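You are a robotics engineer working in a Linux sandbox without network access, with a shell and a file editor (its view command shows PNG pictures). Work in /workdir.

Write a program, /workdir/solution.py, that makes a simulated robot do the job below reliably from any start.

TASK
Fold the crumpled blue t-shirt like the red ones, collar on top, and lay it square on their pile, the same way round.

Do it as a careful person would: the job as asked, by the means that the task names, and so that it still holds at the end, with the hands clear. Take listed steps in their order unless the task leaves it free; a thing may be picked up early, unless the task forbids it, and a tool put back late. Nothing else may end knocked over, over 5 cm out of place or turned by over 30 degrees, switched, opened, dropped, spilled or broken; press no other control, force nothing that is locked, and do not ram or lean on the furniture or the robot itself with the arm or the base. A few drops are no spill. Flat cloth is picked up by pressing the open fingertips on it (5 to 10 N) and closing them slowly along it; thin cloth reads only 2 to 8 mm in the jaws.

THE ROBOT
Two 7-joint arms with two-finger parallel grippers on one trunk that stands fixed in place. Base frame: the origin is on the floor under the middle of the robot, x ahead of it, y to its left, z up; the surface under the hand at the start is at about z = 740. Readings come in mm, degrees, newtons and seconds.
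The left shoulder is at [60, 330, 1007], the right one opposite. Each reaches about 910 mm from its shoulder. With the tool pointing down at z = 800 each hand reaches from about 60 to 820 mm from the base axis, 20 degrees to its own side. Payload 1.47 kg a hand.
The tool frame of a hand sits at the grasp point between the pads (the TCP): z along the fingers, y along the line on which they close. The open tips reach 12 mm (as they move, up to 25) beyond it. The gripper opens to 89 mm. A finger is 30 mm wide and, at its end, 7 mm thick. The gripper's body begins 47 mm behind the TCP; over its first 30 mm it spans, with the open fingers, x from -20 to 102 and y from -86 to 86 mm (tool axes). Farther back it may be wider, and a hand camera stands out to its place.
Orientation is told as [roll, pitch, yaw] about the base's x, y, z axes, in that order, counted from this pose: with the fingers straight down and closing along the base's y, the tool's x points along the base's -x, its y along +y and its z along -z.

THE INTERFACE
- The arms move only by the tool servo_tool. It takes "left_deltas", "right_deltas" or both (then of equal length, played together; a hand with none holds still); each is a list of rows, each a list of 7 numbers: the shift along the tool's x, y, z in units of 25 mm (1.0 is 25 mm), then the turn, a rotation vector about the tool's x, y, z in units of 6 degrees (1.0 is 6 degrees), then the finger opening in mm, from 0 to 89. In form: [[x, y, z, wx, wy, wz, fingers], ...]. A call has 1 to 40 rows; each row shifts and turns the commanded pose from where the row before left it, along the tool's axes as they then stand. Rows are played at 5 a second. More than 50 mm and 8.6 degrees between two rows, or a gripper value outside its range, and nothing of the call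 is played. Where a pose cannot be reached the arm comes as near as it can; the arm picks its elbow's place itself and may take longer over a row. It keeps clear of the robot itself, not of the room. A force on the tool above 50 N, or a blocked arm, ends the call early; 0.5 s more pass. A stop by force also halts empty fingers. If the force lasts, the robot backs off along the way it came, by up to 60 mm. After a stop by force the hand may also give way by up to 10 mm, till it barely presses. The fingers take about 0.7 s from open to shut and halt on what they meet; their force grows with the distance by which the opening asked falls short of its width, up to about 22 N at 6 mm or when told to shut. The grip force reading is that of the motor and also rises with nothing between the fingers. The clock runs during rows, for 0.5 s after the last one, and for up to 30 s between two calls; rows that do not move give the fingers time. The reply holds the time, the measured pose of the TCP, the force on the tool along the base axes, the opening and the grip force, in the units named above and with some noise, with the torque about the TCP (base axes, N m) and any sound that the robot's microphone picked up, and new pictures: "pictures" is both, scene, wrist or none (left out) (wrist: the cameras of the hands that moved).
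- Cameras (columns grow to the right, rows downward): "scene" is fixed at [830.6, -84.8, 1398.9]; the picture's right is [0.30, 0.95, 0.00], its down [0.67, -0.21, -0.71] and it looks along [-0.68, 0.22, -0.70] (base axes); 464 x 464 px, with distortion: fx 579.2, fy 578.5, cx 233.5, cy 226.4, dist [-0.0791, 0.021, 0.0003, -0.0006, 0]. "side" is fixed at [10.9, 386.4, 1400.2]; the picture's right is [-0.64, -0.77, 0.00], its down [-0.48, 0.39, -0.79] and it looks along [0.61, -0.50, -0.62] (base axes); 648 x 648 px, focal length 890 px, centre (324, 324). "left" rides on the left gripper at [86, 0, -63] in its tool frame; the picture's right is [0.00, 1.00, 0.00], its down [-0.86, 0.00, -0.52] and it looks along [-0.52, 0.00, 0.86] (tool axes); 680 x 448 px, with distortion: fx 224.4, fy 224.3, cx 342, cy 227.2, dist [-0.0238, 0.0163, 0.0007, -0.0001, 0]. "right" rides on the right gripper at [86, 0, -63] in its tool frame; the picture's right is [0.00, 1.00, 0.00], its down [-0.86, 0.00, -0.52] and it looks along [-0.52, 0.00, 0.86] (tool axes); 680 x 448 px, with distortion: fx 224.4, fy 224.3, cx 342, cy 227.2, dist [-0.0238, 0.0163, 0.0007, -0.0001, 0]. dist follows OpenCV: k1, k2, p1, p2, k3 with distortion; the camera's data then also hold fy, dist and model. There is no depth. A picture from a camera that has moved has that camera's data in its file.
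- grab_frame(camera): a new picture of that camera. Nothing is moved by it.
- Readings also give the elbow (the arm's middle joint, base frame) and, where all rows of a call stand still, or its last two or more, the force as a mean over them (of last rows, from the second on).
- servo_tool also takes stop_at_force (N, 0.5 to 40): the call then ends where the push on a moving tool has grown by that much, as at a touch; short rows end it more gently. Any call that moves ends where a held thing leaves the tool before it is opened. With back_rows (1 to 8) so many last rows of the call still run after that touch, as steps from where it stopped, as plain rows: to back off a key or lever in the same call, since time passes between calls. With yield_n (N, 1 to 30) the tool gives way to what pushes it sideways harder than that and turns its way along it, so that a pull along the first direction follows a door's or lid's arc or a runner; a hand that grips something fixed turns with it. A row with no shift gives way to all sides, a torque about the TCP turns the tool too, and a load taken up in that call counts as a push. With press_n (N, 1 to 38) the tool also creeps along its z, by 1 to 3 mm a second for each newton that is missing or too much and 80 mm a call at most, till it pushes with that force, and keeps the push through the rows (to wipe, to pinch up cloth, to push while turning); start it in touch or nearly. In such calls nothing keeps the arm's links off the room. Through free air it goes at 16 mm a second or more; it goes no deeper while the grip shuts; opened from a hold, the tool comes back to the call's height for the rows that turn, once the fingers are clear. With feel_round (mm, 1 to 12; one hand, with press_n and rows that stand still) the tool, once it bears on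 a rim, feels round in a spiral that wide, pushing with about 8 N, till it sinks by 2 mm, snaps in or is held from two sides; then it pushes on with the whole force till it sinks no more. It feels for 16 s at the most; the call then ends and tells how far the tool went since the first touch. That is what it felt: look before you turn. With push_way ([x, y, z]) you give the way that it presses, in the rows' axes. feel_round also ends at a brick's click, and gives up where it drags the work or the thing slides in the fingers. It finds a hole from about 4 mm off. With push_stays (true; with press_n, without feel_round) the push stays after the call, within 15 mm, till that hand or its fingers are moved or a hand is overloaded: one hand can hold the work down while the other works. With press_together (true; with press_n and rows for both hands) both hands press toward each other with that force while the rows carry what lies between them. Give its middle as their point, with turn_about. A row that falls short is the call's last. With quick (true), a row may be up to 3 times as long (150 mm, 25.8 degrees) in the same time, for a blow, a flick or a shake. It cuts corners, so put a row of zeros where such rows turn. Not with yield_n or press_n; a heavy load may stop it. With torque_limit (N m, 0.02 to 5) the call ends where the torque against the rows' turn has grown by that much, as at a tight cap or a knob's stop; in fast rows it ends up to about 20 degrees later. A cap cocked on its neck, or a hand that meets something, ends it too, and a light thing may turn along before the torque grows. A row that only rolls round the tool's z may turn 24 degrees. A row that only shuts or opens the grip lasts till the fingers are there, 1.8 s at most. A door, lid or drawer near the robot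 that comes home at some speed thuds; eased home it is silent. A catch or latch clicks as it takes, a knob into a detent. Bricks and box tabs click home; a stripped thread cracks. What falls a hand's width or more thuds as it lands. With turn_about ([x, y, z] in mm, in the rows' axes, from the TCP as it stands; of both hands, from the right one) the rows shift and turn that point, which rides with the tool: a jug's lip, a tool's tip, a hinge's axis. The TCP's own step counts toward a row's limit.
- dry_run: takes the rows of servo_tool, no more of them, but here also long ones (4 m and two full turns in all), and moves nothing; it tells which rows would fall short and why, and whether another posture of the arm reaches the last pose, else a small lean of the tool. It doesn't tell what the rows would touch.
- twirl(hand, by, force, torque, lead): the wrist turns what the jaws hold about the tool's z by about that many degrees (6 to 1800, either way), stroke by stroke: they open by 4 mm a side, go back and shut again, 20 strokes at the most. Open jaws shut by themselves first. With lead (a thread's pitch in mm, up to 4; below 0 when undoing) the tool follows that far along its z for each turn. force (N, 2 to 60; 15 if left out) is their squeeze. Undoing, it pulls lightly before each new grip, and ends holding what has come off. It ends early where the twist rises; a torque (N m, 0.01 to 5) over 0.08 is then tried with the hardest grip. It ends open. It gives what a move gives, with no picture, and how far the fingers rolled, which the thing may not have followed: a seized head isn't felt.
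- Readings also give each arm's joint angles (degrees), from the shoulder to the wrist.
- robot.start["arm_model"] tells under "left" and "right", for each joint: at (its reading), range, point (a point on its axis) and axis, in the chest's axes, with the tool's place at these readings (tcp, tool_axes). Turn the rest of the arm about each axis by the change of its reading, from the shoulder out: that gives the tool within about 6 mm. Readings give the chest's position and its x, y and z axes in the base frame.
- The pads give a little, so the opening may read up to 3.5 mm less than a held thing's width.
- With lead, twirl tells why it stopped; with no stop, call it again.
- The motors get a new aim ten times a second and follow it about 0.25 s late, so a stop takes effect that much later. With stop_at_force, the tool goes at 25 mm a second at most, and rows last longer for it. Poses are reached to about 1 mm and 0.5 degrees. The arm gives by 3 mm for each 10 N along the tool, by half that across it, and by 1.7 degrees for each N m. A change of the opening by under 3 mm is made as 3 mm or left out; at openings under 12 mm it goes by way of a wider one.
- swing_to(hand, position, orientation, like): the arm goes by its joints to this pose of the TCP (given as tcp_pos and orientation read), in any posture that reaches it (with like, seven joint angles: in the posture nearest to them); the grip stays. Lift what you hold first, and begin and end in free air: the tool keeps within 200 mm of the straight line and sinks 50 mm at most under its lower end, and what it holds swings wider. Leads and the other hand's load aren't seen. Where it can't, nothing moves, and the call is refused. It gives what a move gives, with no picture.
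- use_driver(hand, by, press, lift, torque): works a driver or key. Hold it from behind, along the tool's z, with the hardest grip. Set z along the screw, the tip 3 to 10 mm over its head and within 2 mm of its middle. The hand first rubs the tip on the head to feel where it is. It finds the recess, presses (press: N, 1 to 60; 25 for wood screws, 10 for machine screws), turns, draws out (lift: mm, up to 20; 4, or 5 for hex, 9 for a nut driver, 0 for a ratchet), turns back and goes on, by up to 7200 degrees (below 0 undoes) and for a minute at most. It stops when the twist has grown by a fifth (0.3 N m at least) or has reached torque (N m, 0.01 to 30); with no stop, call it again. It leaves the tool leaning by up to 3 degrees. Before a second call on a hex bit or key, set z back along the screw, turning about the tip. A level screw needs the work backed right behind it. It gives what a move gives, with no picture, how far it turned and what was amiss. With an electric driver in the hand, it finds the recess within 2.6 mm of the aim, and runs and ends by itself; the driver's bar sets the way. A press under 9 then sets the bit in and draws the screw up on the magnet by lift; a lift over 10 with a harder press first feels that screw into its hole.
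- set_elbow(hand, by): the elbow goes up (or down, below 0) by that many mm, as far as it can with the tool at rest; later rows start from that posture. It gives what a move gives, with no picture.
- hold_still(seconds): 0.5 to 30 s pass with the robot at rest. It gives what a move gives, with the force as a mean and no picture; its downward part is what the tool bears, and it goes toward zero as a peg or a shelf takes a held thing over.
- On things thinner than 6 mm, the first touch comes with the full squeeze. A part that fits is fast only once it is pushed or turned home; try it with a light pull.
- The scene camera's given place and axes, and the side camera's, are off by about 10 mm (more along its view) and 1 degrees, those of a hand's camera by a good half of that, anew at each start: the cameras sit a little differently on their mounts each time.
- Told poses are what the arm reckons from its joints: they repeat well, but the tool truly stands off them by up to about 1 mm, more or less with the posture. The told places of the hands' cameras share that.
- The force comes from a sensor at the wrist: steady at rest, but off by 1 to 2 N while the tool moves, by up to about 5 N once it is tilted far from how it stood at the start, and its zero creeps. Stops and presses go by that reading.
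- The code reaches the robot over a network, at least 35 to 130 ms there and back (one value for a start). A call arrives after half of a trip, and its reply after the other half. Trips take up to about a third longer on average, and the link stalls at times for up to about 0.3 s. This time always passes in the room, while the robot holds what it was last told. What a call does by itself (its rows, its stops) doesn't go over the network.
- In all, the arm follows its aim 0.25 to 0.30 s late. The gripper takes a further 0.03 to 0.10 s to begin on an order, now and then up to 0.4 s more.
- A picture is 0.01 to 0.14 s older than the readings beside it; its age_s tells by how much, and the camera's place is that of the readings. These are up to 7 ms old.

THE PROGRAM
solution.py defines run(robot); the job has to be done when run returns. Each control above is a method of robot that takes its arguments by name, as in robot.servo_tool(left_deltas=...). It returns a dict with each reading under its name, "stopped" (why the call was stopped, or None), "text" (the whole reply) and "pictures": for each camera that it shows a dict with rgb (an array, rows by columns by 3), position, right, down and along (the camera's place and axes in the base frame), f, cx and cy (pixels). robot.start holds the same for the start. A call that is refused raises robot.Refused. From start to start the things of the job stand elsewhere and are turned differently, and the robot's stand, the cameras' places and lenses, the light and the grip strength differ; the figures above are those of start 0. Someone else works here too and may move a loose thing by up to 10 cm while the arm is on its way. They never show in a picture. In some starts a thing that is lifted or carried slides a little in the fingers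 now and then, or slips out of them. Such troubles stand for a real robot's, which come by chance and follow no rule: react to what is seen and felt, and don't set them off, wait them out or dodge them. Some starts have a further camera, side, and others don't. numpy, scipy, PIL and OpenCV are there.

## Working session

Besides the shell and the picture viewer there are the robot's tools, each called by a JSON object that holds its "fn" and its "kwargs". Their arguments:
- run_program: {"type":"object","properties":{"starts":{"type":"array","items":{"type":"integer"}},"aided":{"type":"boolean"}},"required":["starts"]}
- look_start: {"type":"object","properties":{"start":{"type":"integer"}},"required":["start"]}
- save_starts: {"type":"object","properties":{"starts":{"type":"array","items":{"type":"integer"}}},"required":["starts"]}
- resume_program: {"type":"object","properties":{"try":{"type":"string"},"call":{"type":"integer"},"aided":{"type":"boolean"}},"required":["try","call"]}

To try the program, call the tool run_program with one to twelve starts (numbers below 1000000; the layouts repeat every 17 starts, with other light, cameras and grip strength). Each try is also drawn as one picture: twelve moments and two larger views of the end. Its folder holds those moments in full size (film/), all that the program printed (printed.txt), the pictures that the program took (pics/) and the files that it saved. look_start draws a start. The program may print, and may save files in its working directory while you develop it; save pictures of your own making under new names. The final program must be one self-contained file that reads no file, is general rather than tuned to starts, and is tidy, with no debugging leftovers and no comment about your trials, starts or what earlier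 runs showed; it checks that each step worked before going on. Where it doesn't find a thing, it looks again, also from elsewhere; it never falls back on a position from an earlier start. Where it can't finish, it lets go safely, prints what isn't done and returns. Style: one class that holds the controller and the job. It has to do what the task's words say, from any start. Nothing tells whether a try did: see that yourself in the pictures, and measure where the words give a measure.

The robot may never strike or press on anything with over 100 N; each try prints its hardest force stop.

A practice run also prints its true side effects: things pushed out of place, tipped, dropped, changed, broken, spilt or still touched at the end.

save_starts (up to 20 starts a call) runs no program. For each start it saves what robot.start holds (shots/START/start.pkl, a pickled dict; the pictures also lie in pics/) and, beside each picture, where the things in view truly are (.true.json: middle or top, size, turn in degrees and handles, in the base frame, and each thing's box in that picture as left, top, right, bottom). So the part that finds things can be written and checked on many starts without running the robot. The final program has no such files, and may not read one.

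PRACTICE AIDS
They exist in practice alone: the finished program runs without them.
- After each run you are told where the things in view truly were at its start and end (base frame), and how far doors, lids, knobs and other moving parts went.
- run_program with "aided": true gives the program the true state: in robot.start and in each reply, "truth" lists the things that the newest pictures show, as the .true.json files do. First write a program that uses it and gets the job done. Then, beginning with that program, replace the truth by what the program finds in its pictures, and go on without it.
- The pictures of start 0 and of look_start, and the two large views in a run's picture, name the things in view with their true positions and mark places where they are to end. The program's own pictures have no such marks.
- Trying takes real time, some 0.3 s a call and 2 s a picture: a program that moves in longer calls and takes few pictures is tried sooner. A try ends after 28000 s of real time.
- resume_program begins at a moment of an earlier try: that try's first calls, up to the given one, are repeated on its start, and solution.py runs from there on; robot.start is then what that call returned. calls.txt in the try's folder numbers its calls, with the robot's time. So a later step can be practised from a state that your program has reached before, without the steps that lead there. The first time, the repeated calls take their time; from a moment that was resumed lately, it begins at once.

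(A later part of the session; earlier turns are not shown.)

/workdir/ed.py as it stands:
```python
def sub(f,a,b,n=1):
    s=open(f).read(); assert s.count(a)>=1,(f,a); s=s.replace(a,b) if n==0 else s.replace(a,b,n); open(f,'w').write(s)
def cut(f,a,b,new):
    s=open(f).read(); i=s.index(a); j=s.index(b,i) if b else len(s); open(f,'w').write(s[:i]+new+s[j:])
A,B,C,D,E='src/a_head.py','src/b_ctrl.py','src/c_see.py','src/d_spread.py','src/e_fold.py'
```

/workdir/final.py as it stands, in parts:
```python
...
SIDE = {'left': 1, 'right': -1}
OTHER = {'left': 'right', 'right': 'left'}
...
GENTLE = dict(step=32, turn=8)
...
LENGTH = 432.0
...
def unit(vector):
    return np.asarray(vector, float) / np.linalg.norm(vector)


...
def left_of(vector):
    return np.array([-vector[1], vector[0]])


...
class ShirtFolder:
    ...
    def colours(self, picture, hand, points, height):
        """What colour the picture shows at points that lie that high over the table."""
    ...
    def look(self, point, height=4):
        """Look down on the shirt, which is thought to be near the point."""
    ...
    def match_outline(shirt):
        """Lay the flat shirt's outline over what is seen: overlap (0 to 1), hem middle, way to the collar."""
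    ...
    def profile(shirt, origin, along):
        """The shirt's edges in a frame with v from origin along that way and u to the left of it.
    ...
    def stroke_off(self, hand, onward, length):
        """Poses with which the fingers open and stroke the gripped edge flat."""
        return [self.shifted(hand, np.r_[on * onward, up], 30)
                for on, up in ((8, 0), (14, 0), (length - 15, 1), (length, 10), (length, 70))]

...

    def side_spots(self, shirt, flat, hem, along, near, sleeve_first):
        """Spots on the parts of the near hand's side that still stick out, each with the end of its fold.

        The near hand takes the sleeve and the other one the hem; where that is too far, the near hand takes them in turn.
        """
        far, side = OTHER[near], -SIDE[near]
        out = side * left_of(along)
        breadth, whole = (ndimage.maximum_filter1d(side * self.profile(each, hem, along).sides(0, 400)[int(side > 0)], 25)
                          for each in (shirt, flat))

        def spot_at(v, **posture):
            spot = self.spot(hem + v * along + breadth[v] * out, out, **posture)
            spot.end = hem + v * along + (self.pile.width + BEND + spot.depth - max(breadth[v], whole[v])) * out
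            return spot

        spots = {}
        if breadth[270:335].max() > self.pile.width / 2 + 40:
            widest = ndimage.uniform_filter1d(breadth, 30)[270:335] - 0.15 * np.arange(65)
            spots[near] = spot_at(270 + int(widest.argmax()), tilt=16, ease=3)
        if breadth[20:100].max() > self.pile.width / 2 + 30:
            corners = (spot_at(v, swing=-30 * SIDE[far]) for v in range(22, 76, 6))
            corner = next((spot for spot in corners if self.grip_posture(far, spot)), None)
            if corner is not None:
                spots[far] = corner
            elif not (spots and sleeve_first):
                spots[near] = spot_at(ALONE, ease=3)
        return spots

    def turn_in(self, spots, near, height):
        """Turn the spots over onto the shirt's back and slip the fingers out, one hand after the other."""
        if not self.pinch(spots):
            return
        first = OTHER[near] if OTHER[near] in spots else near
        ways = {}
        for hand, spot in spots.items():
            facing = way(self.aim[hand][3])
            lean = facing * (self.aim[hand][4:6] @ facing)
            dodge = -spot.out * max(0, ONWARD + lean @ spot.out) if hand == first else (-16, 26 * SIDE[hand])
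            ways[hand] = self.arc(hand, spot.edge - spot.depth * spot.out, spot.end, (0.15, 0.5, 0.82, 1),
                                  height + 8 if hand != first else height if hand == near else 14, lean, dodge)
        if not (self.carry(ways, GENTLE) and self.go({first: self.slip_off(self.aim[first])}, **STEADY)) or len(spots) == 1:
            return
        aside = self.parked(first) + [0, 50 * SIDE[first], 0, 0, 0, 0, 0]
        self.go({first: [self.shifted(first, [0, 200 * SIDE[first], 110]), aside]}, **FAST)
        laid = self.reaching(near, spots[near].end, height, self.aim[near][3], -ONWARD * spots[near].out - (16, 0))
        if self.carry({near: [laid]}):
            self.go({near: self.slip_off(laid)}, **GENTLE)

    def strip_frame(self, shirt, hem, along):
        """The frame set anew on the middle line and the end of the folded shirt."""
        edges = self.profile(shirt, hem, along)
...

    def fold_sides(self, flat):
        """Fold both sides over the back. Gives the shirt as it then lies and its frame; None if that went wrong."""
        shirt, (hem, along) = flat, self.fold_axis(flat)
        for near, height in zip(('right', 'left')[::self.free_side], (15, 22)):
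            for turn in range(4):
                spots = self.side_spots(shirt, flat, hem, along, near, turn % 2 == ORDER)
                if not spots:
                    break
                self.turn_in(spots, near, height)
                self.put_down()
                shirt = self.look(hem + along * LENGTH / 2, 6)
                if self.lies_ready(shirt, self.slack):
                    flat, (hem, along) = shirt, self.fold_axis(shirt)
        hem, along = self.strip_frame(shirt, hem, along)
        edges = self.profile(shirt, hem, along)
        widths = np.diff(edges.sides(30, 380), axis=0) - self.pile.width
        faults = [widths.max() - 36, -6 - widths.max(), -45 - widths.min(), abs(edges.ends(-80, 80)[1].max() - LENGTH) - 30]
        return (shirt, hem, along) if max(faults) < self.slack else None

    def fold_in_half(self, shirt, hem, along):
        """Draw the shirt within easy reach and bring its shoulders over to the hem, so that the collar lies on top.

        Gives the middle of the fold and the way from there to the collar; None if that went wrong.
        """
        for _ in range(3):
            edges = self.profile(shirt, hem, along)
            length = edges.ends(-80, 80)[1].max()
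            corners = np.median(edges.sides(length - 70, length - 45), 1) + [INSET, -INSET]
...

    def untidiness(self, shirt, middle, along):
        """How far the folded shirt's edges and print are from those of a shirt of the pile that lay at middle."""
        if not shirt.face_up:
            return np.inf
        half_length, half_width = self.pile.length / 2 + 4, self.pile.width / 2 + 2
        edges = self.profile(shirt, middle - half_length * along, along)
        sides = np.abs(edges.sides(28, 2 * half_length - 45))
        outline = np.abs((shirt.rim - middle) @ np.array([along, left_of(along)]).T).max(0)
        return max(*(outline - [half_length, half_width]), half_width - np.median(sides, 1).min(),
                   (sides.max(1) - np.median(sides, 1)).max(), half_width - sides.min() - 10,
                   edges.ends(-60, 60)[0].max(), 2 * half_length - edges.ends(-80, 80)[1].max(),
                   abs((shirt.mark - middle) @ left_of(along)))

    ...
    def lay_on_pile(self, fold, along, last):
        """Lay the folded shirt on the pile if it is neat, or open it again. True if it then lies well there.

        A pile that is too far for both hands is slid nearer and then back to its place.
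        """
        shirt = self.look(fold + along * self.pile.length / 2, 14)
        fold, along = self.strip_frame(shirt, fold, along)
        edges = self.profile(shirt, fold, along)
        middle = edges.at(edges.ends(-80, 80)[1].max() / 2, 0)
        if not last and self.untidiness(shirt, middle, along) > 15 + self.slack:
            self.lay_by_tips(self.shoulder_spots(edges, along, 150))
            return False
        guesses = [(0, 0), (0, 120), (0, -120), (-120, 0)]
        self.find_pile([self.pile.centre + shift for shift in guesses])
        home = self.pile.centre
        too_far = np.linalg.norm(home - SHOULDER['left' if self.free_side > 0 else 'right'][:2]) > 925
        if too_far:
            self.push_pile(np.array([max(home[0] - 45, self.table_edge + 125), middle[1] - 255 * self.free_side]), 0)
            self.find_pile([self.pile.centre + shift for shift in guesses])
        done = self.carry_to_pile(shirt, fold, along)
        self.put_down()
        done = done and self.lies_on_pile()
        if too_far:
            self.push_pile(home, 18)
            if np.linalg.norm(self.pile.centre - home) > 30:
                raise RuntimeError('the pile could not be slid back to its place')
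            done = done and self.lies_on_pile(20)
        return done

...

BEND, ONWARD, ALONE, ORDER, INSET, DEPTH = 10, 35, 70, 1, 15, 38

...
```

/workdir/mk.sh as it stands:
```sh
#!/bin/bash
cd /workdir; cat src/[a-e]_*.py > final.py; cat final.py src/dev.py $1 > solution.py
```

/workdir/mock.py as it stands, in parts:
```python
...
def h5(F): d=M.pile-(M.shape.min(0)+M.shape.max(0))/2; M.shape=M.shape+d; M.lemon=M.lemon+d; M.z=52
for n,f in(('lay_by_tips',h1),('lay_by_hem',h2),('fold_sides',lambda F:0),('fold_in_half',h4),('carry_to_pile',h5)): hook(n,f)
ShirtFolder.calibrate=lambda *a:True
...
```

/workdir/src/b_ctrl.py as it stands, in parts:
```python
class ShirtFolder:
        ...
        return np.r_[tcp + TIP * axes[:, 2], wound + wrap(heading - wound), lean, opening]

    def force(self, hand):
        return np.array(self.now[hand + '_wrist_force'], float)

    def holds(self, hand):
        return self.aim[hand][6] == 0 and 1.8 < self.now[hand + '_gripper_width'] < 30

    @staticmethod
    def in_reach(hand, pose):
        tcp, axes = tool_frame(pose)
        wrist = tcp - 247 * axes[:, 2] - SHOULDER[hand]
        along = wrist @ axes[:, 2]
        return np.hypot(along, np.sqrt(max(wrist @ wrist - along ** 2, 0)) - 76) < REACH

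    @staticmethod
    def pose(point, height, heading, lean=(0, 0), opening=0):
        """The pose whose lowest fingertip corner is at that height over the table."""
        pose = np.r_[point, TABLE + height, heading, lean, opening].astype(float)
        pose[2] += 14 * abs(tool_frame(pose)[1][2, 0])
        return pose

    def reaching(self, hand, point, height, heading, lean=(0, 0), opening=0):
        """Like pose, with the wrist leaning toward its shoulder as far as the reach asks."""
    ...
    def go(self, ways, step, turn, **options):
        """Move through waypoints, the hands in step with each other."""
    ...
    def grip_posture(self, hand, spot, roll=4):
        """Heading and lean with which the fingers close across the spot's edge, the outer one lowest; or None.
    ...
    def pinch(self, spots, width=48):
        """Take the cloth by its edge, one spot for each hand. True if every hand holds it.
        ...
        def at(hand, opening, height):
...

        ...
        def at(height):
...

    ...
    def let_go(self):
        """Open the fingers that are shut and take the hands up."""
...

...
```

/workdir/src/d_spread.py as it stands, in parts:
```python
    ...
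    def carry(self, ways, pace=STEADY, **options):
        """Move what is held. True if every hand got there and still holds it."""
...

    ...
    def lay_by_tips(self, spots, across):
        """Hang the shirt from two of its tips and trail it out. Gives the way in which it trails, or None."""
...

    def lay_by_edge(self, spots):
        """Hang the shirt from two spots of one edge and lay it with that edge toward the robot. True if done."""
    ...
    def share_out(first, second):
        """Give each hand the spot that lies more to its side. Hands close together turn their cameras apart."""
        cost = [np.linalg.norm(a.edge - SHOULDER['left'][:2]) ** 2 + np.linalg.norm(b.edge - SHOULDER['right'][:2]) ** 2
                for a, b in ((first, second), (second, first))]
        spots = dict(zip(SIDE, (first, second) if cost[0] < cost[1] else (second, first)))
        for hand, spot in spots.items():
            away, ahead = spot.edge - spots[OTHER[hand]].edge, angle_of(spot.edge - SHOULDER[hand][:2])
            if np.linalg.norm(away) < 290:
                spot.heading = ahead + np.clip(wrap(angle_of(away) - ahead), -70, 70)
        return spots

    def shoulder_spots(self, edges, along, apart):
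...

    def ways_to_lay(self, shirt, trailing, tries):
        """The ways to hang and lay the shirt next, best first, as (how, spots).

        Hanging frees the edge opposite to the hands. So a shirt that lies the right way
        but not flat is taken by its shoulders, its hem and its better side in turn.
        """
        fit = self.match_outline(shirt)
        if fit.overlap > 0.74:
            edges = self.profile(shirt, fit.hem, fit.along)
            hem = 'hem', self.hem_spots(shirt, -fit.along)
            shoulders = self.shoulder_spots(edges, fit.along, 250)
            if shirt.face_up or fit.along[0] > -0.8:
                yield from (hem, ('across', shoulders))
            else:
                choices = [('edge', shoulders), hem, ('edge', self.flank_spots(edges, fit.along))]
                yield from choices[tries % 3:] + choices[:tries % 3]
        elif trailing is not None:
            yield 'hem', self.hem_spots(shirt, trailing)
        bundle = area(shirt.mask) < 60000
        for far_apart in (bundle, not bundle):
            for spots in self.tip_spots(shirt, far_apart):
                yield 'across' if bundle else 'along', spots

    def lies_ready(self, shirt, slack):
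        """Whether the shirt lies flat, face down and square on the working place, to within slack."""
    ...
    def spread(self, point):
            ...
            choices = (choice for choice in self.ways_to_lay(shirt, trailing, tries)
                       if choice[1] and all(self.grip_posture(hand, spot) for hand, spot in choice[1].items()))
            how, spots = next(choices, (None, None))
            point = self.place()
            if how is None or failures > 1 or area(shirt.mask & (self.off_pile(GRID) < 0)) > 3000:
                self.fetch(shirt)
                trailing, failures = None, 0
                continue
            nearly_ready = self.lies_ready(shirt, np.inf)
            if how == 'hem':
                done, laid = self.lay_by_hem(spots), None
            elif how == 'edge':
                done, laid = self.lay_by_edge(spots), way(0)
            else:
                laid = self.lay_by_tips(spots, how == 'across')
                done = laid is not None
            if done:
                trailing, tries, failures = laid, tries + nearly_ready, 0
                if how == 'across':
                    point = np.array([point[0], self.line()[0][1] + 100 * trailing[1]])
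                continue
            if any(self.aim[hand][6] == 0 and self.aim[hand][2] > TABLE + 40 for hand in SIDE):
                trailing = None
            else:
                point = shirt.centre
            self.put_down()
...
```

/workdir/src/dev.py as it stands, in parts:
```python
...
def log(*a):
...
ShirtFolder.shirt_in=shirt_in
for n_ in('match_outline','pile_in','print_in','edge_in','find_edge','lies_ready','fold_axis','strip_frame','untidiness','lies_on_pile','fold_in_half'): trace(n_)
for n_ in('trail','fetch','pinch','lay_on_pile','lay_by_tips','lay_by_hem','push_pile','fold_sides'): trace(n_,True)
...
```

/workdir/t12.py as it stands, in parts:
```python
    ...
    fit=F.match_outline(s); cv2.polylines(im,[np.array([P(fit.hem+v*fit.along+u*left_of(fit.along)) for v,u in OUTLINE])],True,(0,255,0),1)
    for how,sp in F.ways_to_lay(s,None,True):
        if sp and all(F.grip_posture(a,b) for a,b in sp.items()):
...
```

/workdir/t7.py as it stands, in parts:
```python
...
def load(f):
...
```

```bash
cd /workdir && grep -l "= fold_in_half \[" runs/017*/log.txt; python3 o.py 017 410 434 419 411 2>&1 | tail -3; python3 t13.py 017
```

```text
runs/017_start409/log.txt
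runs/017_start410/log.txt
runs/017_start411/log.txt
runs/017_start413/log.txt
runs/017_start417/log.txt
runs/017_start419/log.txt
runs/017_start428/log.txt
runs/017_start434/log.txt
409 57 W [175. 167. 179. 187. 189. 185. 191. 189. 179.] mid [ 2. -2. -0.  0. -0. -0.  2. -0. -6.] L 428.0 pile 214 176
410 59 W [163. 155. 163. 165. 167. 167. 171. 179. 185.] mid [-0.  4.  0. -2. -2. -0.  2.  2.  2.] L 429.0 pile 218 178
410 147 W [166. 142. 154. 171. 176. 181. 185. 195. 171.] mid [-6.  4. -1. -4. -2. -0.  0.  2. 12.] L 414.0 pile 218 178
411 52 W [196. 167. 167. 177. 183. 184. 183. 183. 170.] mid [-2. -4.  0.  2.  2.  1.  0. -2.  1.] L 418.0 pile 216 176
411 144 W [168. 160. 171. 183. 187. 191. 195. 197. 197.] mid [-3. -1. -2.  2.  0.  2.  0. -4. -4.] L 425.0 pile 216 176
413 73 W [145. 143. 147. 151. 152. 151. 151. 155. 153.] mid [-0.  0.  2.  0. -1. -0.  0.  2.  0.] L 429.0 pile 214 176
413 140 W [148. 152. 163. 166. 166. 162. 159. 163. 166.] mid [-8. -3.  2.  3.  3.  1. -2. -2.  1.] L 420.0 pile 214 176
414 49 W [165. 147. 147. 157. 159. 163. 169. 177. 179.] mid [-2.  6.  2. -2. -6. -2.  0.  4.  6.] L 425.0 pile 214 178
414 129 W [220. 213. 219. 223. 230. 227. 261. 285. 233.] mid [  4.   6.   0.  -4.  -7.  -8.   4.  12. -14.] L 431.0 pile 214 178
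417 54 W [183. 177. 173. 169. 171. 171. 171. 175. 179.] mid [-0.  0. -0. -2. -0.  2.  0. -2.  4.] L 427.0 pile 215 178
419 52 W [196. 177. 157. 166. 167. 167. 171. 173. 171.] mid [-9.  0. -4.  0.  0.  0.  0. -0.  2.] L 426.0 pile 213 178
422 59 W [162. 151. 156. 165. 165. 160. 158. 161. 159.] mid [ 4.  6.  2. -4. -4. -2.  0.  4.  6.] L 428.0 pile 216 178
428 53 W [154. 180. 177. 173. 173. 171. 175. 183. 179.] mid [-11.   1.  -2.   2.   2.   0.   2.  -0.  -4.] L 426.0 pile 214 176
434 55 W [161. 170. 177. 181. 175. 173. 173. 176. 175.] mid [ 4.  3.  0. -4. -2. -2.  0.  2.  2.] L 428.0 pile 214 176
```

View /workdir/v/m.png

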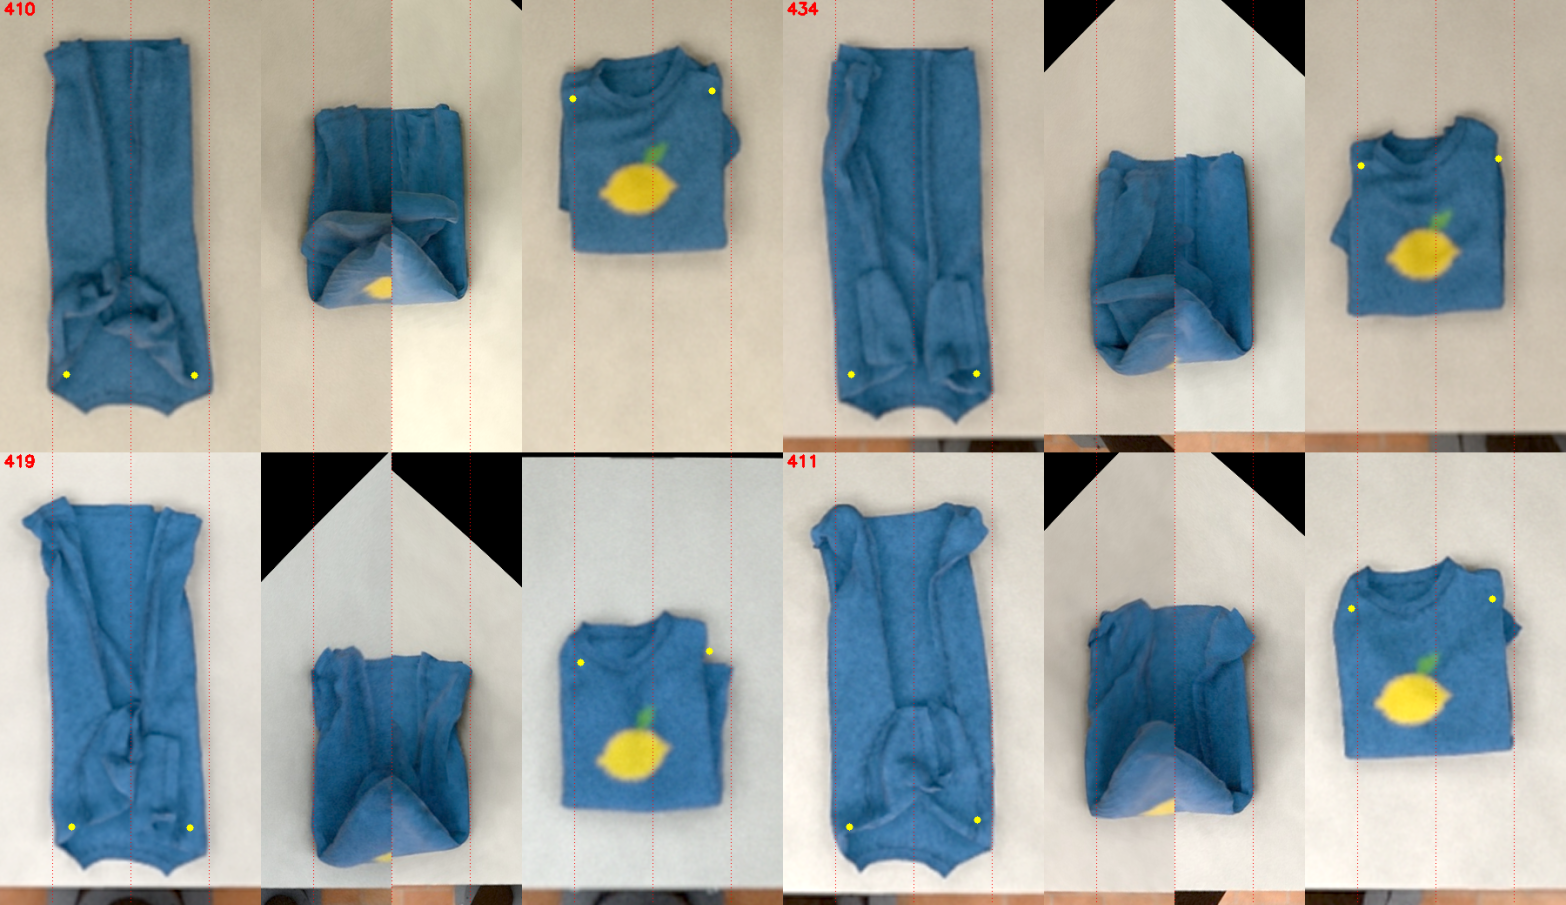

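```bash
cd /workdir && cat > e10.py <<'EOF'
from ed import *
cut(E,"    def side_spots(","    def turn_in(",'''    def side_spots(self, shirt, flat, hem, along, near, sleeve_first):
        """Spots on the parts of the near hand's side that still stick out, each with the end of its fold.

        The near hand takes the sleeve and the other one the hem; where that is too far, the near hand takes them in turn.
        The hem is folded a little narrower than the chest, which will cover it.
        """
        far, side = OTHER[near], -SIDE[near]
        out = side * left_of(along)
        (opposite, breadth), (_, whole) = (
            ndimage.maximum_filter1d((side * self.profile(each, hem, along).sides(0, 400))[::side] * [[-1], [1]], 25)
            for each in (shirt, flat))

        def spot_at(v, half, **posture):
            spot = self.spot(hem + v * along + breadth[v] * out, out, **posture)
            folded = np.median(opposite[v:v + 60])
            half += np.clip(half - 3 - folded, -10, 14) if folded < half + 25 else 0
            spot.end = hem + v * along + (2 * half + BEND + spot.depth - max(breadth[v], whole[v])) * out
            return spot

        spots, half = {}, self.pile.width / 2
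        if breadth[270:335].max() > half + 42:
            widest = ndimage.uniform_filter1d(breadth, 30)[270:335] - 0.15 * np.arange(65)
            spots[near] = spot_at(270 + int(widest.argmax()), half + 7, tilt=16, ease=3)
        if breadth[20:100].max() > half + 26:
            corners = (spot_at(v, half + 2, swing=-30 * SIDE[far]) for v in range(22, 76, 6))
            corner = next((spot for spot in corners if self.grip_posture(far, spot)), None)
            if corner is not None:
                spots[far] = corner
            elif not (spots and sleeve_first):
                spots[near] = spot_at(ALONE, half + 2, ease=3)
        return spots

''')
sub(E,"turn % 2 == ORDER","turn % 2 == 1")
sub(E,"faults = [widths.max() - 36, -6 - widths.max(), -45 - widths.min(),","faults = [widths.max() - 38, -4 - widths.max(), -45 - widths.min(),")
cut(E,"    def fold_in_half(","    def untidiness(",'''    def hem_end(self, hem, along):
        """Middle of the strip's hem end, which is near hem, from the hands' newest pictures of their own sides."""
        v, u = np.arange(-50.0, 130, 2), np.arange(0.0, 140, 2)
        shift = np.zeros(2)
        for hand, side in SIDE.items():
            out = -side * left_of(along)
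            blue = self.colours(self.now['pictures'][hand], hand, hem + v[:, None] * along + u[:, None, None] * out, 6).blue
            first = int(np.median(blue[:25].argmax(1)))
            if not 0 < first < 55:
                return hem
            shift += (v[first] * along + np.percentile((blue * u[:, None]).max(0)[first + 5:first + 35], 75) * out) / 2
        return hem + shift

    def fold_in_half(self, shirt, hem, along):
        """Draw the shirt within easy reach and bring its shoulders over to the hem, so that the collar lies on top.

        The shoulders are kept low, so that the sleeves stay in. Gives the middle of the
        fold and the way from there to the collar; None if that went wrong.
        """
        for _ in range(3):
            edges = self.profile(shirt, hem, along)
            length = edges.ends(-80, 80)[1].max()
            corners = np.median(edges.sides(length - 70, length - 45), 1) + [INSET, -INSET]
            spots = {hand: self.spot(edges.at(edges.ends(u - 12, u + 12)[1].max(), u), along, depth=DEPTH,
                                     heading=90 * SIDE[hand], tilt=-4, ease=4) for hand, u in zip(SIDE, corners)}
            if np.diff(corners)[0] > 120 and self.pinch(spots, DEPTH + 17):
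                break
            self.let_go()
            shirt = self.look(hem + along * LENGTH / 2, 8)
            hem, along = self.strip_frame(shirt, hem, along)
        else:
            return None
        grips = {hand: np.array([along, left_of(along)]) @ (spot.edge - spot.depth * along - hem) for hand, spot in spots.items()}
        overlap = 2 * self.pile.length + 44 - length
        draw = max(0, hem[0] - 640)

        def ways(stations):
            return {hand: [self.reaching(hand, hem + (v + share * (length - overlap - 8 - 2 * v)) * along + u * left_of(along),
                                         height, self.aim[hand][3], (0, 8 * SIDE[hand])) for share, height in stations]
                    for hand, (v, u) in grips.items()}

        lifted = ways([(0, 16)])
        hem = hem + draw * along
        over = ways([(0, 16), (0.1, 45), (0.25, ARC), (0.72, ARC)])
        if not self.carry({hand: lifted[hand] + over[hand] for hand in SIDE}, GENTLE, pictures='wrist'):
            return None
        fold = hem + (length - overlap) / 2 * along
        hem = self.hem_end(hem, along)
        along = unit(fold - hem)
        if not self.carry(ways([(0.88, 52), (1, 17)]), GENTLE):
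            return None
        self.go({hand: self.stroke_off(hand, -along, 60) for hand in SIDE}, **GENTLE)
        return hem + (length - overlap) / 2 * along, -along

''')
sub(E,"abs((shirt.mark - middle) @ left_of(along)))","abs((shirt.mark - middle) @ left_of(along)) - 8)")
sub(E,"self.lay_by_tips(self.shoulder_spots(edges, along, 150))","self.lay_by_edge(self.shoulder_spots(edges, along, 140))")
sub(E,"BEND, ONWARD, ALONE, ORDER, INSET, DEPTH = 10, 35, 70, 1, 15, 38","BEND, ONWARD, ALONE, INSET, DEPTH, ARC = 10, 35, 110, 15, 38, 68")
sub(D,"            nearly_ready = self.lies_ready(shirt, np.inf)\n","            placed = self.lies_placed(shirt, self.match_outline(shirt))\n")
sub(D,"tries + nearly_ready","tries + placed")
sub(D,"            if shirt.face_up or fit.along[0] > -0.8:\n","            if not self.lies_placed(shirt, fit):\n")
sub(D,"    def ways_to_lay(",'''    @staticmethod
    def lies_placed(shirt, fit):
        """Whether the shirt lies more or less open, face down and with its collar toward the robot."""
        return fit.overlap > 0.74 and not shirt.face_up and fit.along[0] < -0.8

    def ways_to_lay(''')
sub('src/dev.py',"'lay_by_tips',","'lay_by_tips','lay_by_edge',")
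sub('src/dev.py',"'fold_in_half')","'fold_in_half','hem_end')")
sub('t12.py',"F.ways_to_lay(s,None,True)","F.ways_to_lay(s,None,0)")
EOF
python3 e10.py; cat > v1.py <<'EOF'
def after(F):
    log('END',F.robot.moved['clock'])
EOF
./mk.sh v1.py; V=25 python3 mock.py 0 1 2 3 8 9 11 14 15 2>&1 | tail -60
```

```text
0 113 ['fold_in_half:right twist-150', 'turn_in:right lean>50'] {'lay_by_tips': 59, 'lay_by_hem': 51, 'carry_to_pile': 42}
1 118 ['fold_in_half:right twist-150', 'lay_by_tips:right twist-150', 'lay_by_tips:right twist-160', 'lay_by_tips:right twist-170', 'lay_by_tips:right twist-180', 'lay_by_tips:right twist-190', 'lay_by_tips:right twist-200', 'lay_by_tips:right twist-210', 'turn_in:right lean>50'] {'lay_by_tips': 54, 'lay_by_hem': 38, 'carry_to_pile': 42}
2 116 ['fold_in_half:right twist-150', 'lay_by_tips:right twist-150', 'lay_by_tips:right twist-160'] {'lay_by_tips': 54, 'lay_by_hem': 50, 'carry_to_pile': 42}
lay_by_tips 19.0 4 cam fore l 406,-184,1258 lean -14,21 r 655,-239,1258 lean -22,-3
lay_by_tips 19.2 14 cam fore l 407,-161,1240 lean -11,16 r 656,-214,1240 lean -20,-4
lay_by_tips 19.4 25 cam fore l 409,-138,1222 lean -8,12 r 656,-189,1223 lean -18,-4
3 140 ['fold_in_half:left twist140', 'fold_in_half:left twist150'] {'lay_by_tips': 4, 'turn_in': 65, 'after turn_in': 58, 'carry_to_pile': 42}
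8 116 ['fold_in_half:right twist-150', 'fold_in_half:right twist-160', 'lay_by_tips:right twist-150', 'lay_by_tips:right twist-160', 'lay_by_tips:right twist-170', 'turn_in:right lean>50'] {'lay_by_tips': 60, 'lay_by_hem': 49, 'carry_to_pile': 42}
9 118 ['fold_in_half:right twist-150', 'fold_in_half:right twist-160'] {'lay_by_tips': 53, 'lay_by_hem': 26, 'after turn_in': 66, 'carry_to_pile': 43}
11 116 ['fold_in_half:left twist140', 'fold_in_half:right twist-150', 'lay_by_tips:right twist-150', 'lay_by_tips:right twist-160', 'turn_in:left lean>50', 'turn_in:right lean>50'] {'lay_by_tips': 42, 'turn_in': 45, 'carry_to_pile': 42}
14 116 ['after carry_to_pile:left lean>50', 'carry_to_pile:left lean>50', 'fold_in_half:left twist140', 'fold_in_half:right twist-150', 'lay_by_tips:right twist-150'] {'lay_by_tips': 52, 'lay_by_hem': 37, 'carry_to_pile': 42}
15 113 ['fold_in_half:right twist-150', 'turn_in:right lean>50'] {'lay_by_tips': 59, 'lay_by_hem': 50, 'carry_to_pile': 42}
```

```bash
cd /workdir && grep -n "def share_out" -A14 old/src017/d_spread.py; python3 - <<'EOF'
import pickle
st=pickle.load(open('shots/0/start.pkl','rb'))
m=st['arm_model']
print(m['right'].keys() if isinstance(m['right'],dict) else type(m['right']))
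for j in m['right']['joints']: print(j)
EOF
grep -h -m1 ">> pinch" runs/017*/log.txt; for s in 409 410 411 413 414 415 416 417 419 422 428 434; do grep -m1 -A2 ">> pinch" runs/017_start$s/log.txt | grep "t="; done
```

```text
173:    def share_out(first, second):
174-        """Give each hand the spot that lies more to its side."""
175-        cost = [np.linalg.norm(a.edge - SHOULDER['left'][:2]) ** 2 + np.linalg.norm(b.edge - SHOULDER['right'][:2]) ** 2
176-                for a, b in ((first, second), (second, first))]
177-        return dict(zip(SIDE, (first, second) if cost[0] < cost[1] else (second, first)))
178-
179-    def shoulder_spots(self, edges, along, apart):
180-        return self.share_out(*(self.spot(edges.at(edges.ends(u - 10, u + 10)[1].max(), u), along, depth=24, ease=4)
181-                                for u in (-apart / 2, apart / 2)))
182-
183-    def flank_spots(self, edges, along):
184-        """Spots at the hem and the sleeve of the side that lies more fully open."""
185-        breadths = np.abs(edges.sides(0, 340))
186-        row = int((breadths[:, 30:200].min(1) + 0.3 * breadths[:, 200:].mean(1)).argmax())
187-        side = 2 * row - 1
dict_keys(['at', 'range', 'point', 'axis', 'slides', 'tcp', 'tool_axes'])
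>> pinch [l:(edge=630,184 out=0.0719,0.997) r:(edge=678,-75.8 out=0.431,-0.902)] 
>> pinch [l:(edge=467,124 out=-0.158,0.988) r:(edge=575,-118 out=0.6,-0.8)] 
>> pinch [l:(edge=564,-207 out=-0.299,0.954) r:(edge=703,-431 out=0.709,-0.706)] 
>> pinch [l:(edge=425,296 out=0.153,0.988) r:(edge=451,34.5 out=0.351,-0.936)] 
>> pinch [l:(edge=417,175 out=-0.642,0.767) r:(edge=630,19.3 out=0.935,-0.354)] 
>> pinch [l:(edge=531,170 out=-0.0834,0.997) r:(edge=617,-81.5 out=0.55,-0.835)] 
>> pinch [l:(edge=567,226 out=-0.0231,1) r:(edge=637,-28.7 out=0.484,-0.875)] 
>> pinch [l:(edge=554,316 out=-0.114,0.993) r:(edge=651,70.4 out=0.57,-0.822)] 
>> pinch [l:(edge=596,120 out=0.00917,1) r:(edge=662,-136 out=0.496,-0.868)] 
>> pinch [l:(edge=549,4.4 out=-0.386,0.922) r:(edge=710,-204 out=0.783,-0.622)] 
>> pinch [l:(edge=566,-208 out=-0.294,0.956) r:(edge=703,-429 out=0.707,-0.707)] 
>> pinch [l:(edge=551,322 out=-0.132,0.991) r:(edge=649,78.4 out=0.57,-0.822)] 
>> pinch [l:(edge=630,184 out=0.0719,0.997) r:(edge=678,-75.8 out=0.431,-0.902)] 
5 t=8.4 re=17 n6 l 630,184,840 o4,0,176 F0,0,0 w47.6| r 679,-76,843 o-4,-0,-154 F0,-0,0 w48.0| 
>> pinch [l:(edge=467,124 out=-0.158,0.988) r:(edge=575,-118 out=0.6,-0.8)] 
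5 t=8.0 re=19 n6 l 467,124,841 o4,0,-171 F-0,-0,0 w48.4| r 576,-118,841 o-4,0,-143 F-0,0,-0 w48.4| 
>> pinch [l:(edge=564,-207 out=-0.299,0.954) r:(edge=703,-431 out=0.709,-0.706)] 
5 t=9.3 re=21 n6 l 564,-204,845 o12,0,-163 F0,0,0 w48.1| r 703,-432,841 o-4,-0,-135 F0,0,0 w48.1| 
>> pinch [l:(edge=425,296 out=0.153,0.988) r:(edge=451,34.5 out=0.351,-0.936)] 
5 t=8.0 re=17 n6 l 425,294,840 o4,0,171 F0,0,-0 w47.9| r 452,35,842 o-4,0,-160 F0,-0,-0 w47.9| 
>> pinch [l:(edge=417,175 out=-0.642,0.767) r:(edge=630,19.3 out=0.935,-0.354)] 
5 t=8.9 re=21 n6 l 418,172,841 o4,0,-140 F0,0,0 w47.6| r 631,19,843 o-4,0,-111 F0,-0,-0 w47.6| 
>> pinch [l:(edge=531,170 out=-0.0834,0.997) r:(edge=617,-81.5 out=0.55,-0.835)] 
5 t=8.8 re=22 n6 l 530,168,840 o3,0,-175 F-0,0,0 w47.6| r 618,-81,843 o-4,0,-147 F-0,-0,-0 w47.9| 
>> pinch [l:(edge=567,226 out=-0.0231,1) r:(edge=637,-28.7 out=0.484,-0.875)] 
5 t=7.8 re=18 n6 l 569,228,841 o4,0,-179 F0,0,-0 w48.0| r 635,-27,841 o-3,-0,-151 F0,0,-0 w47.7| 
>> pinch [l:(edge=554,316 out=-0.114,0.993) r:(edge=651,70.4 out=0.57,-0.822)] 
5 t=9.2 re=18 n6 l 554,314,841 o4,0,-174 F0,0,0 w48.3| r 653,71,842 o-4,4,-145 F-0,-0,-0 w48.3| 
>> pinch [l:(edge=596,120 out=0.00917,1) r:(edge=662,-136 out=0.496,-0.868)] 
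5 t=8.3 re=18 n6 l 596,118,842 o3,-0,180 F0,-0,1 w48.3| r 663,-140,843 o-3,0,-150 F0,-1,2 w48.3| 
>> pinch [l:(edge=549,4.4 out=-0.386,0.922) r:(edge=710,-204 out=0.783,-0.622)] 
5 t=8.6 re=21 n6 l 548,3,841 o4,0,-158 F-0,-0,0 w48.4| r 710,-204,842 o-3,0,-128 F0,0,-0 w48.4| 
>> pinch [l:(edge=566,-208 out=-0.294,0.956) r:(edge=703,-429 out=0.707,-0.707)] 
5 t=8.0 re=17 n6 l 566,-206,847 o11,0,-163 F1,-0,2 w48.5| r 702,-434,841 o-4,-0,-135 F0,-2,1 w48.5| 
>> pinch [l:(edge=551,322 out=-0.132,0.991) r:(edge=649,78.4 out=0.57,-0.822)] 
5 t=8.8 re=21 n6 l 552,321,842 o4,0,-172 F0,0,0 w48.5| r 651,79,844 o-3,4,-146 F-0,0,-0 w48.1| Traceback (most recent call last):
  File "<stdin>", line 5, in <module>
KeyError: 'joints'
```

```bash
cd /workdir && python3 - <<'EOF'
from ed import *
sub(D,"if np.linalg.norm(away) < 290:","if np.linalg.norm(away) < 290 and unit(away) @ spot.out < 0.6:")
import pickle
st=pickle.load(open('shots/0/start.pkl','rb'))
m=st['arm_model']
print(m['right']['range'],m['left']['range'])
EOF
./mk.sh v1.py; V=25 python3 mock.py 0 1 2 3 5 8 9 11 14 15 2>&1 | tail -60; for r in runs/017_start{410,434,415,416,413}; do echo $r; grep -n ">>" $r/log.txt | head -14 | cut -c1-120; done
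```

```text
[[-175.0, 175.0], [-116.0, 118.0], [-175.0, 175.0], [-3.0, 181.0], [-175.0, 175.0], [-95.0, 178.0], [-175.0, 175.0]] [[-175.0, 175.0], [-116.0, 118.0], [-175.0, 175.0], [-3.0, 181.0], [-175.0, 175.0], [-95.0, 178.0], [-175.0, 175.0]]
0 113 ['fold_in_half:right twist-150', 'turn_in:right lean>50'] {'lay_by_tips': 59, 'lay_by_hem': 51, 'carry_to_pile': 42}
1 113 ['fold_in_half:right twist-150', 'turn_in:right lean>50'] {'lay_by_tips': 52, 'lay_by_hem': 37, 'carry_to_pile': 42}
2 113 ['fold_in_half:right twist-150'] {'lay_by_tips': 54, 'lay_by_hem': 50, 'carry_to_pile': 42}
lay_by_tips 17.2 4 cam fore l 406,-184,1258 lean -14,21 r 655,-239,1258 lean -22,-3
lay_by_tips 17.4 14 cam fore l 407,-161,1240 lean -11,16 r 656,-214,1240 lean -20,-4
lay_by_tips 17.6 25 cam fore l 409,-138,1222 lean -8,12 r 656,-189,1223 lean -18,-4
3 138 ['fold_in_half:left twist140', 'fold_in_half:left twist150'] {'lay_by_tips': 4, 'turn_in': 65, 'after turn_in': 58, 'carry_to_pile': 42}
5 112 ['fold_in_half:right twist-150', 'fold_in_half:right twist-160', 'turn_in:right lean>50'] {'lay_by_tips': 58, 'lay_by_hem': 51, 'carry_to_pile': 42}
8 113 ['fold_in_half:right twist-150', 'fold_in_half:right twist-160', 'turn_in:right lean>50'] {'lay_by_tips': 58, 'lay_by_hem': 49, 'carry_to_pile': 42}
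9 118 ['fold_in_half:right twist-150', 'fold_in_half:right twist-160'] {'lay_by_tips': 53, 'lay_by_hem': 26, 'after turn_in': 66, 'carry_to_pile': 43}
11 113 ['fold_in_half:left twist140', 'fold_in_half:right twist-150', 'turn_in:left lean>50', 'turn_in:right lean>50'] {'lay_by_tips': 42, 'turn_in': 45, 'carry_to_pile': 42}
14 114 ['after carry_to_pile:left lean>50', 'carry_to_pile:left lean>50', 'fold_in_half:left twist140', 'fold_in_half:right twist-150'] {'lay_by_tips': 52, 'lay_by_hem': 37, 'carry_to_pile': 42}
15 113 ['fold_in_half:right twist-150', 'turn_in:right lean>50'] {'lay_by_tips': 59, 'lay_by_hem': 50, 'carry_to_pile': 42}
runs/017_start410
15:>> lay_by_tips [True] 
16:>> pinch [l:(edge=467,124 out=-0.158,0.988) r:(edge=575,-118 out=0.6,-0.8)] 
33:>> lay_by_hem [] 
34:>> pinch [l:(edge=655,113 out=0.707,-0.707) r:(edge=428,86.1 out=-0.707,-0.707) 54] 
55:>> fold_sides [] 
58:>> pinch [r:(edge=418,-196 out=0.0546,-0.999 end=406,20) l:(edge=707,-130 out=0.0546,-0.999 end=700,-13.9)] 
77:>> pinch [r:(edge=422,-206 out=0.0654,-0.998 end=407,25.8) l:(edge=709,-129 out=0.0654,-0.998 end=701,-13)] 
98:>> pinch [l:(edge=438,216 out=-0.0654,0.998 end=450,34.6) r:(edge=688,187 out=-0.0654,0.998 end=694,97.7)] 
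121:>> pinch [l:(edge=303,90.4 out=-0.999,-0.0322) r:(edge=308,-63.5 out=-0.999,-0.0322) 55] 
134:>> lay_on_pile [0.999,0.0322] l:False
142:>> lay_by_tips [] 
143:>> pinch [l:(edge=689,99 out=1,0.0161) r:(edge=695,-50.9 out=1,0.0161)] 
157:>> lay_by_tips [True] 
158:>> pinch [l:(edge=686,118 out=0.686,0.727) r:(edge=489,-67 out=-0.747,-0.665)] 
runs/017_start434
15:>> lay_by_tips [True] 
16:>> pinch [l:(edge=551,322 out=-0.132,0.991) r:(edge=649,78.4 out=0.57,-0.822)] 
33:>> lay_by_hem [] 
34:>> pinch [l:(edge=729,175 out=0.707,-0.707) r:(edge=500,120 out=-0.707,-0.707) 54] 
55:>> fold_sides [] 
58:>> pinch [r:(edge=467,48.1 out=0.0492,-0.999 end=461,184) l:(edge=770,80.1 out=0.0492,-0.999 end=765,182)] 
79:>> pinch [l:(edge=441,420 out=-0.0492,0.999 end=450,234)] 
95:>> pinch [l:(edge=718,372 out=-0.0492,0.999 end=721,296)] 
111:>> pinch [l:(edge=363,296 out=-0.999,-0.0372) r:(edge=363,149 out=-0.999,-0.0372) 55] 
125:>> lay_on_pile [0.999,0.0372] l:False
133:>> lay_by_tips [] 
134:>> pinch [l:(edge=673,311 out=1,-0.00699) r:(edge=694,161 out=1,-0.00699)] 
153:>> lay_by_tips [False] 
154:>> pinch [l:(edge=688,163 out=0.883,-0.469) r:(edge=410,117 out=-0.465,-0.885)] 
runs/017_start415
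15:>> lay_by_tips [True] 
16:>> pinch [l:(edge=531,170 out=-0.0834,0.997) r:(edge=617,-81.5 out=0.55,-0.835)] 
33:>> lay_by_hem [] 
34:>> pinch [l:(edge=667,131 out=0.707,-0.707) r:(edge=452,80.1 out=-0.707,-0.707) 54] 
57:>> lay_by_tips [False] 
58:>> pinch [l:(edge=435,191 out=0.0225,1) r:(edge=684,157 out=0.0225,1)] 
75:>> lay_by_tips [False] 
76:>> pinch [l:(edge=606,94.6 out=0.964,0.264) r:(edge=442,-178 out=0.19,-0.982)] 
94:>> lay_by_tips [True] 
95:>> pinch [l:(edge=364,231 out=0.306,0.952) r:(edge=580,153 out=0.306,0.952)] 
113:>> lay_by_hem [] 
114:>> pinch [l:(edge=621,111 out=0.707,-0.707) r:(edge=396,104 out=-0.707,-0.707) 54] 
134:>> lay_by_tips [False] 
135:>> pinch [l:(edge=690,-151 out=-0.0161,-1) r:(edge=440,-159 out=-0.0161,-1)] 
runs/017_start416
15:>> lay_by_tips [True] 
16:>> pinch [l:(edge=567,226 out=-0.0231,1) r:(edge=637,-28.7 out=0.484,-0.875)] 
34:>> lay_by_hem [] 
35:>> pinch [l:(edge=655,137 out=0.707,-0.707) r:(edge=438,82.4 out=-0.707,-0.707) 54] 
57:>> lay_by_tips [False] 
58:>> pinch [l:(edge=693,-6.4 out=0.0505,-0.999) r:(edge=444,-44 out=0.0505,-0.999)] 
78:>> lay_by_tips [False] 
79:>> pinch [l:(edge=479,400 out=0.316,0.949) r:(edge=615,135 out=0.973,-0.232)] 
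98:>> lay_by_hem [] 
99:>> pinch [l:(edge=273,343 out=-0.865,0.501) r:(edge=521,343 out=0.501,0.865) 54] 
118:>> lay_by_tips [False] 
119:>> pinch [l:(edge=683,7.8 out=-0.00521,-1) r:(edge=433,3.1 out=-0.00521,-1)] 
136:>> lay_by_tips [False] 
137:>> pinch [l:(edge=293,322 out=-0.664,0.747) r:(edge=281,-19.1 out=-0.504,-0.864)] 
runs/017_start413
15:>> lay_by_tips [True] 
16:>> pinch [l:(edge=425,296 out=0.153,0.988) r:(edge=451,34.5 out=0.351,-0.936)] 
32:>> lay_by_hem [] 
33:>> pinch [l:(edge=637,99.2 out=0.707,-0.707) r:(edge=423,89.3 out=-0.707,-0.707) 54] 
55:>> lay_by_tips [False] 
56:>> pinch [l:(edge=335,239 out=-1,-0.00277) r:(edge=326,9.21 out=-1,-0.00277)] 
76:>> lay_by_hem [] 
77:>> pinch [l:(edge=590,334 out=0.638,0.77) r:(edge=619,36.6 out=0.77,-0.638) 54] 
98:>> fold_sides [] 
101:>> pinch [r:(edge=375,-69 out=-0.0134,-1 end=378,111) l:(edge=688,-36.2 out=-0.0134,-1 end=689,69.8)] 
119:>> pinch [l:(edge=380,332 out=0.0134,1 end=378,134) r:(edge=692,281 out=0.0134,1 end=690,173)] 
151:>> lay_by_tips [False] 
152:>> pinch [l:(edge=288,194 out=-0.916,0.4) r:(edge=713,176 out=0.958,0.286)] 
175:>> lay_by_hem [] 
```

```bash
cd /workdir && cat > v1.py <<'EOF'
LIMIT=300
def after(F):
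    log('END',F.robot.moved['clock'])
EOF
./mk.sh v1.py; mkdir -p old/src018; cp src/* v1.py old/src018/
```

```text
(no output)
```

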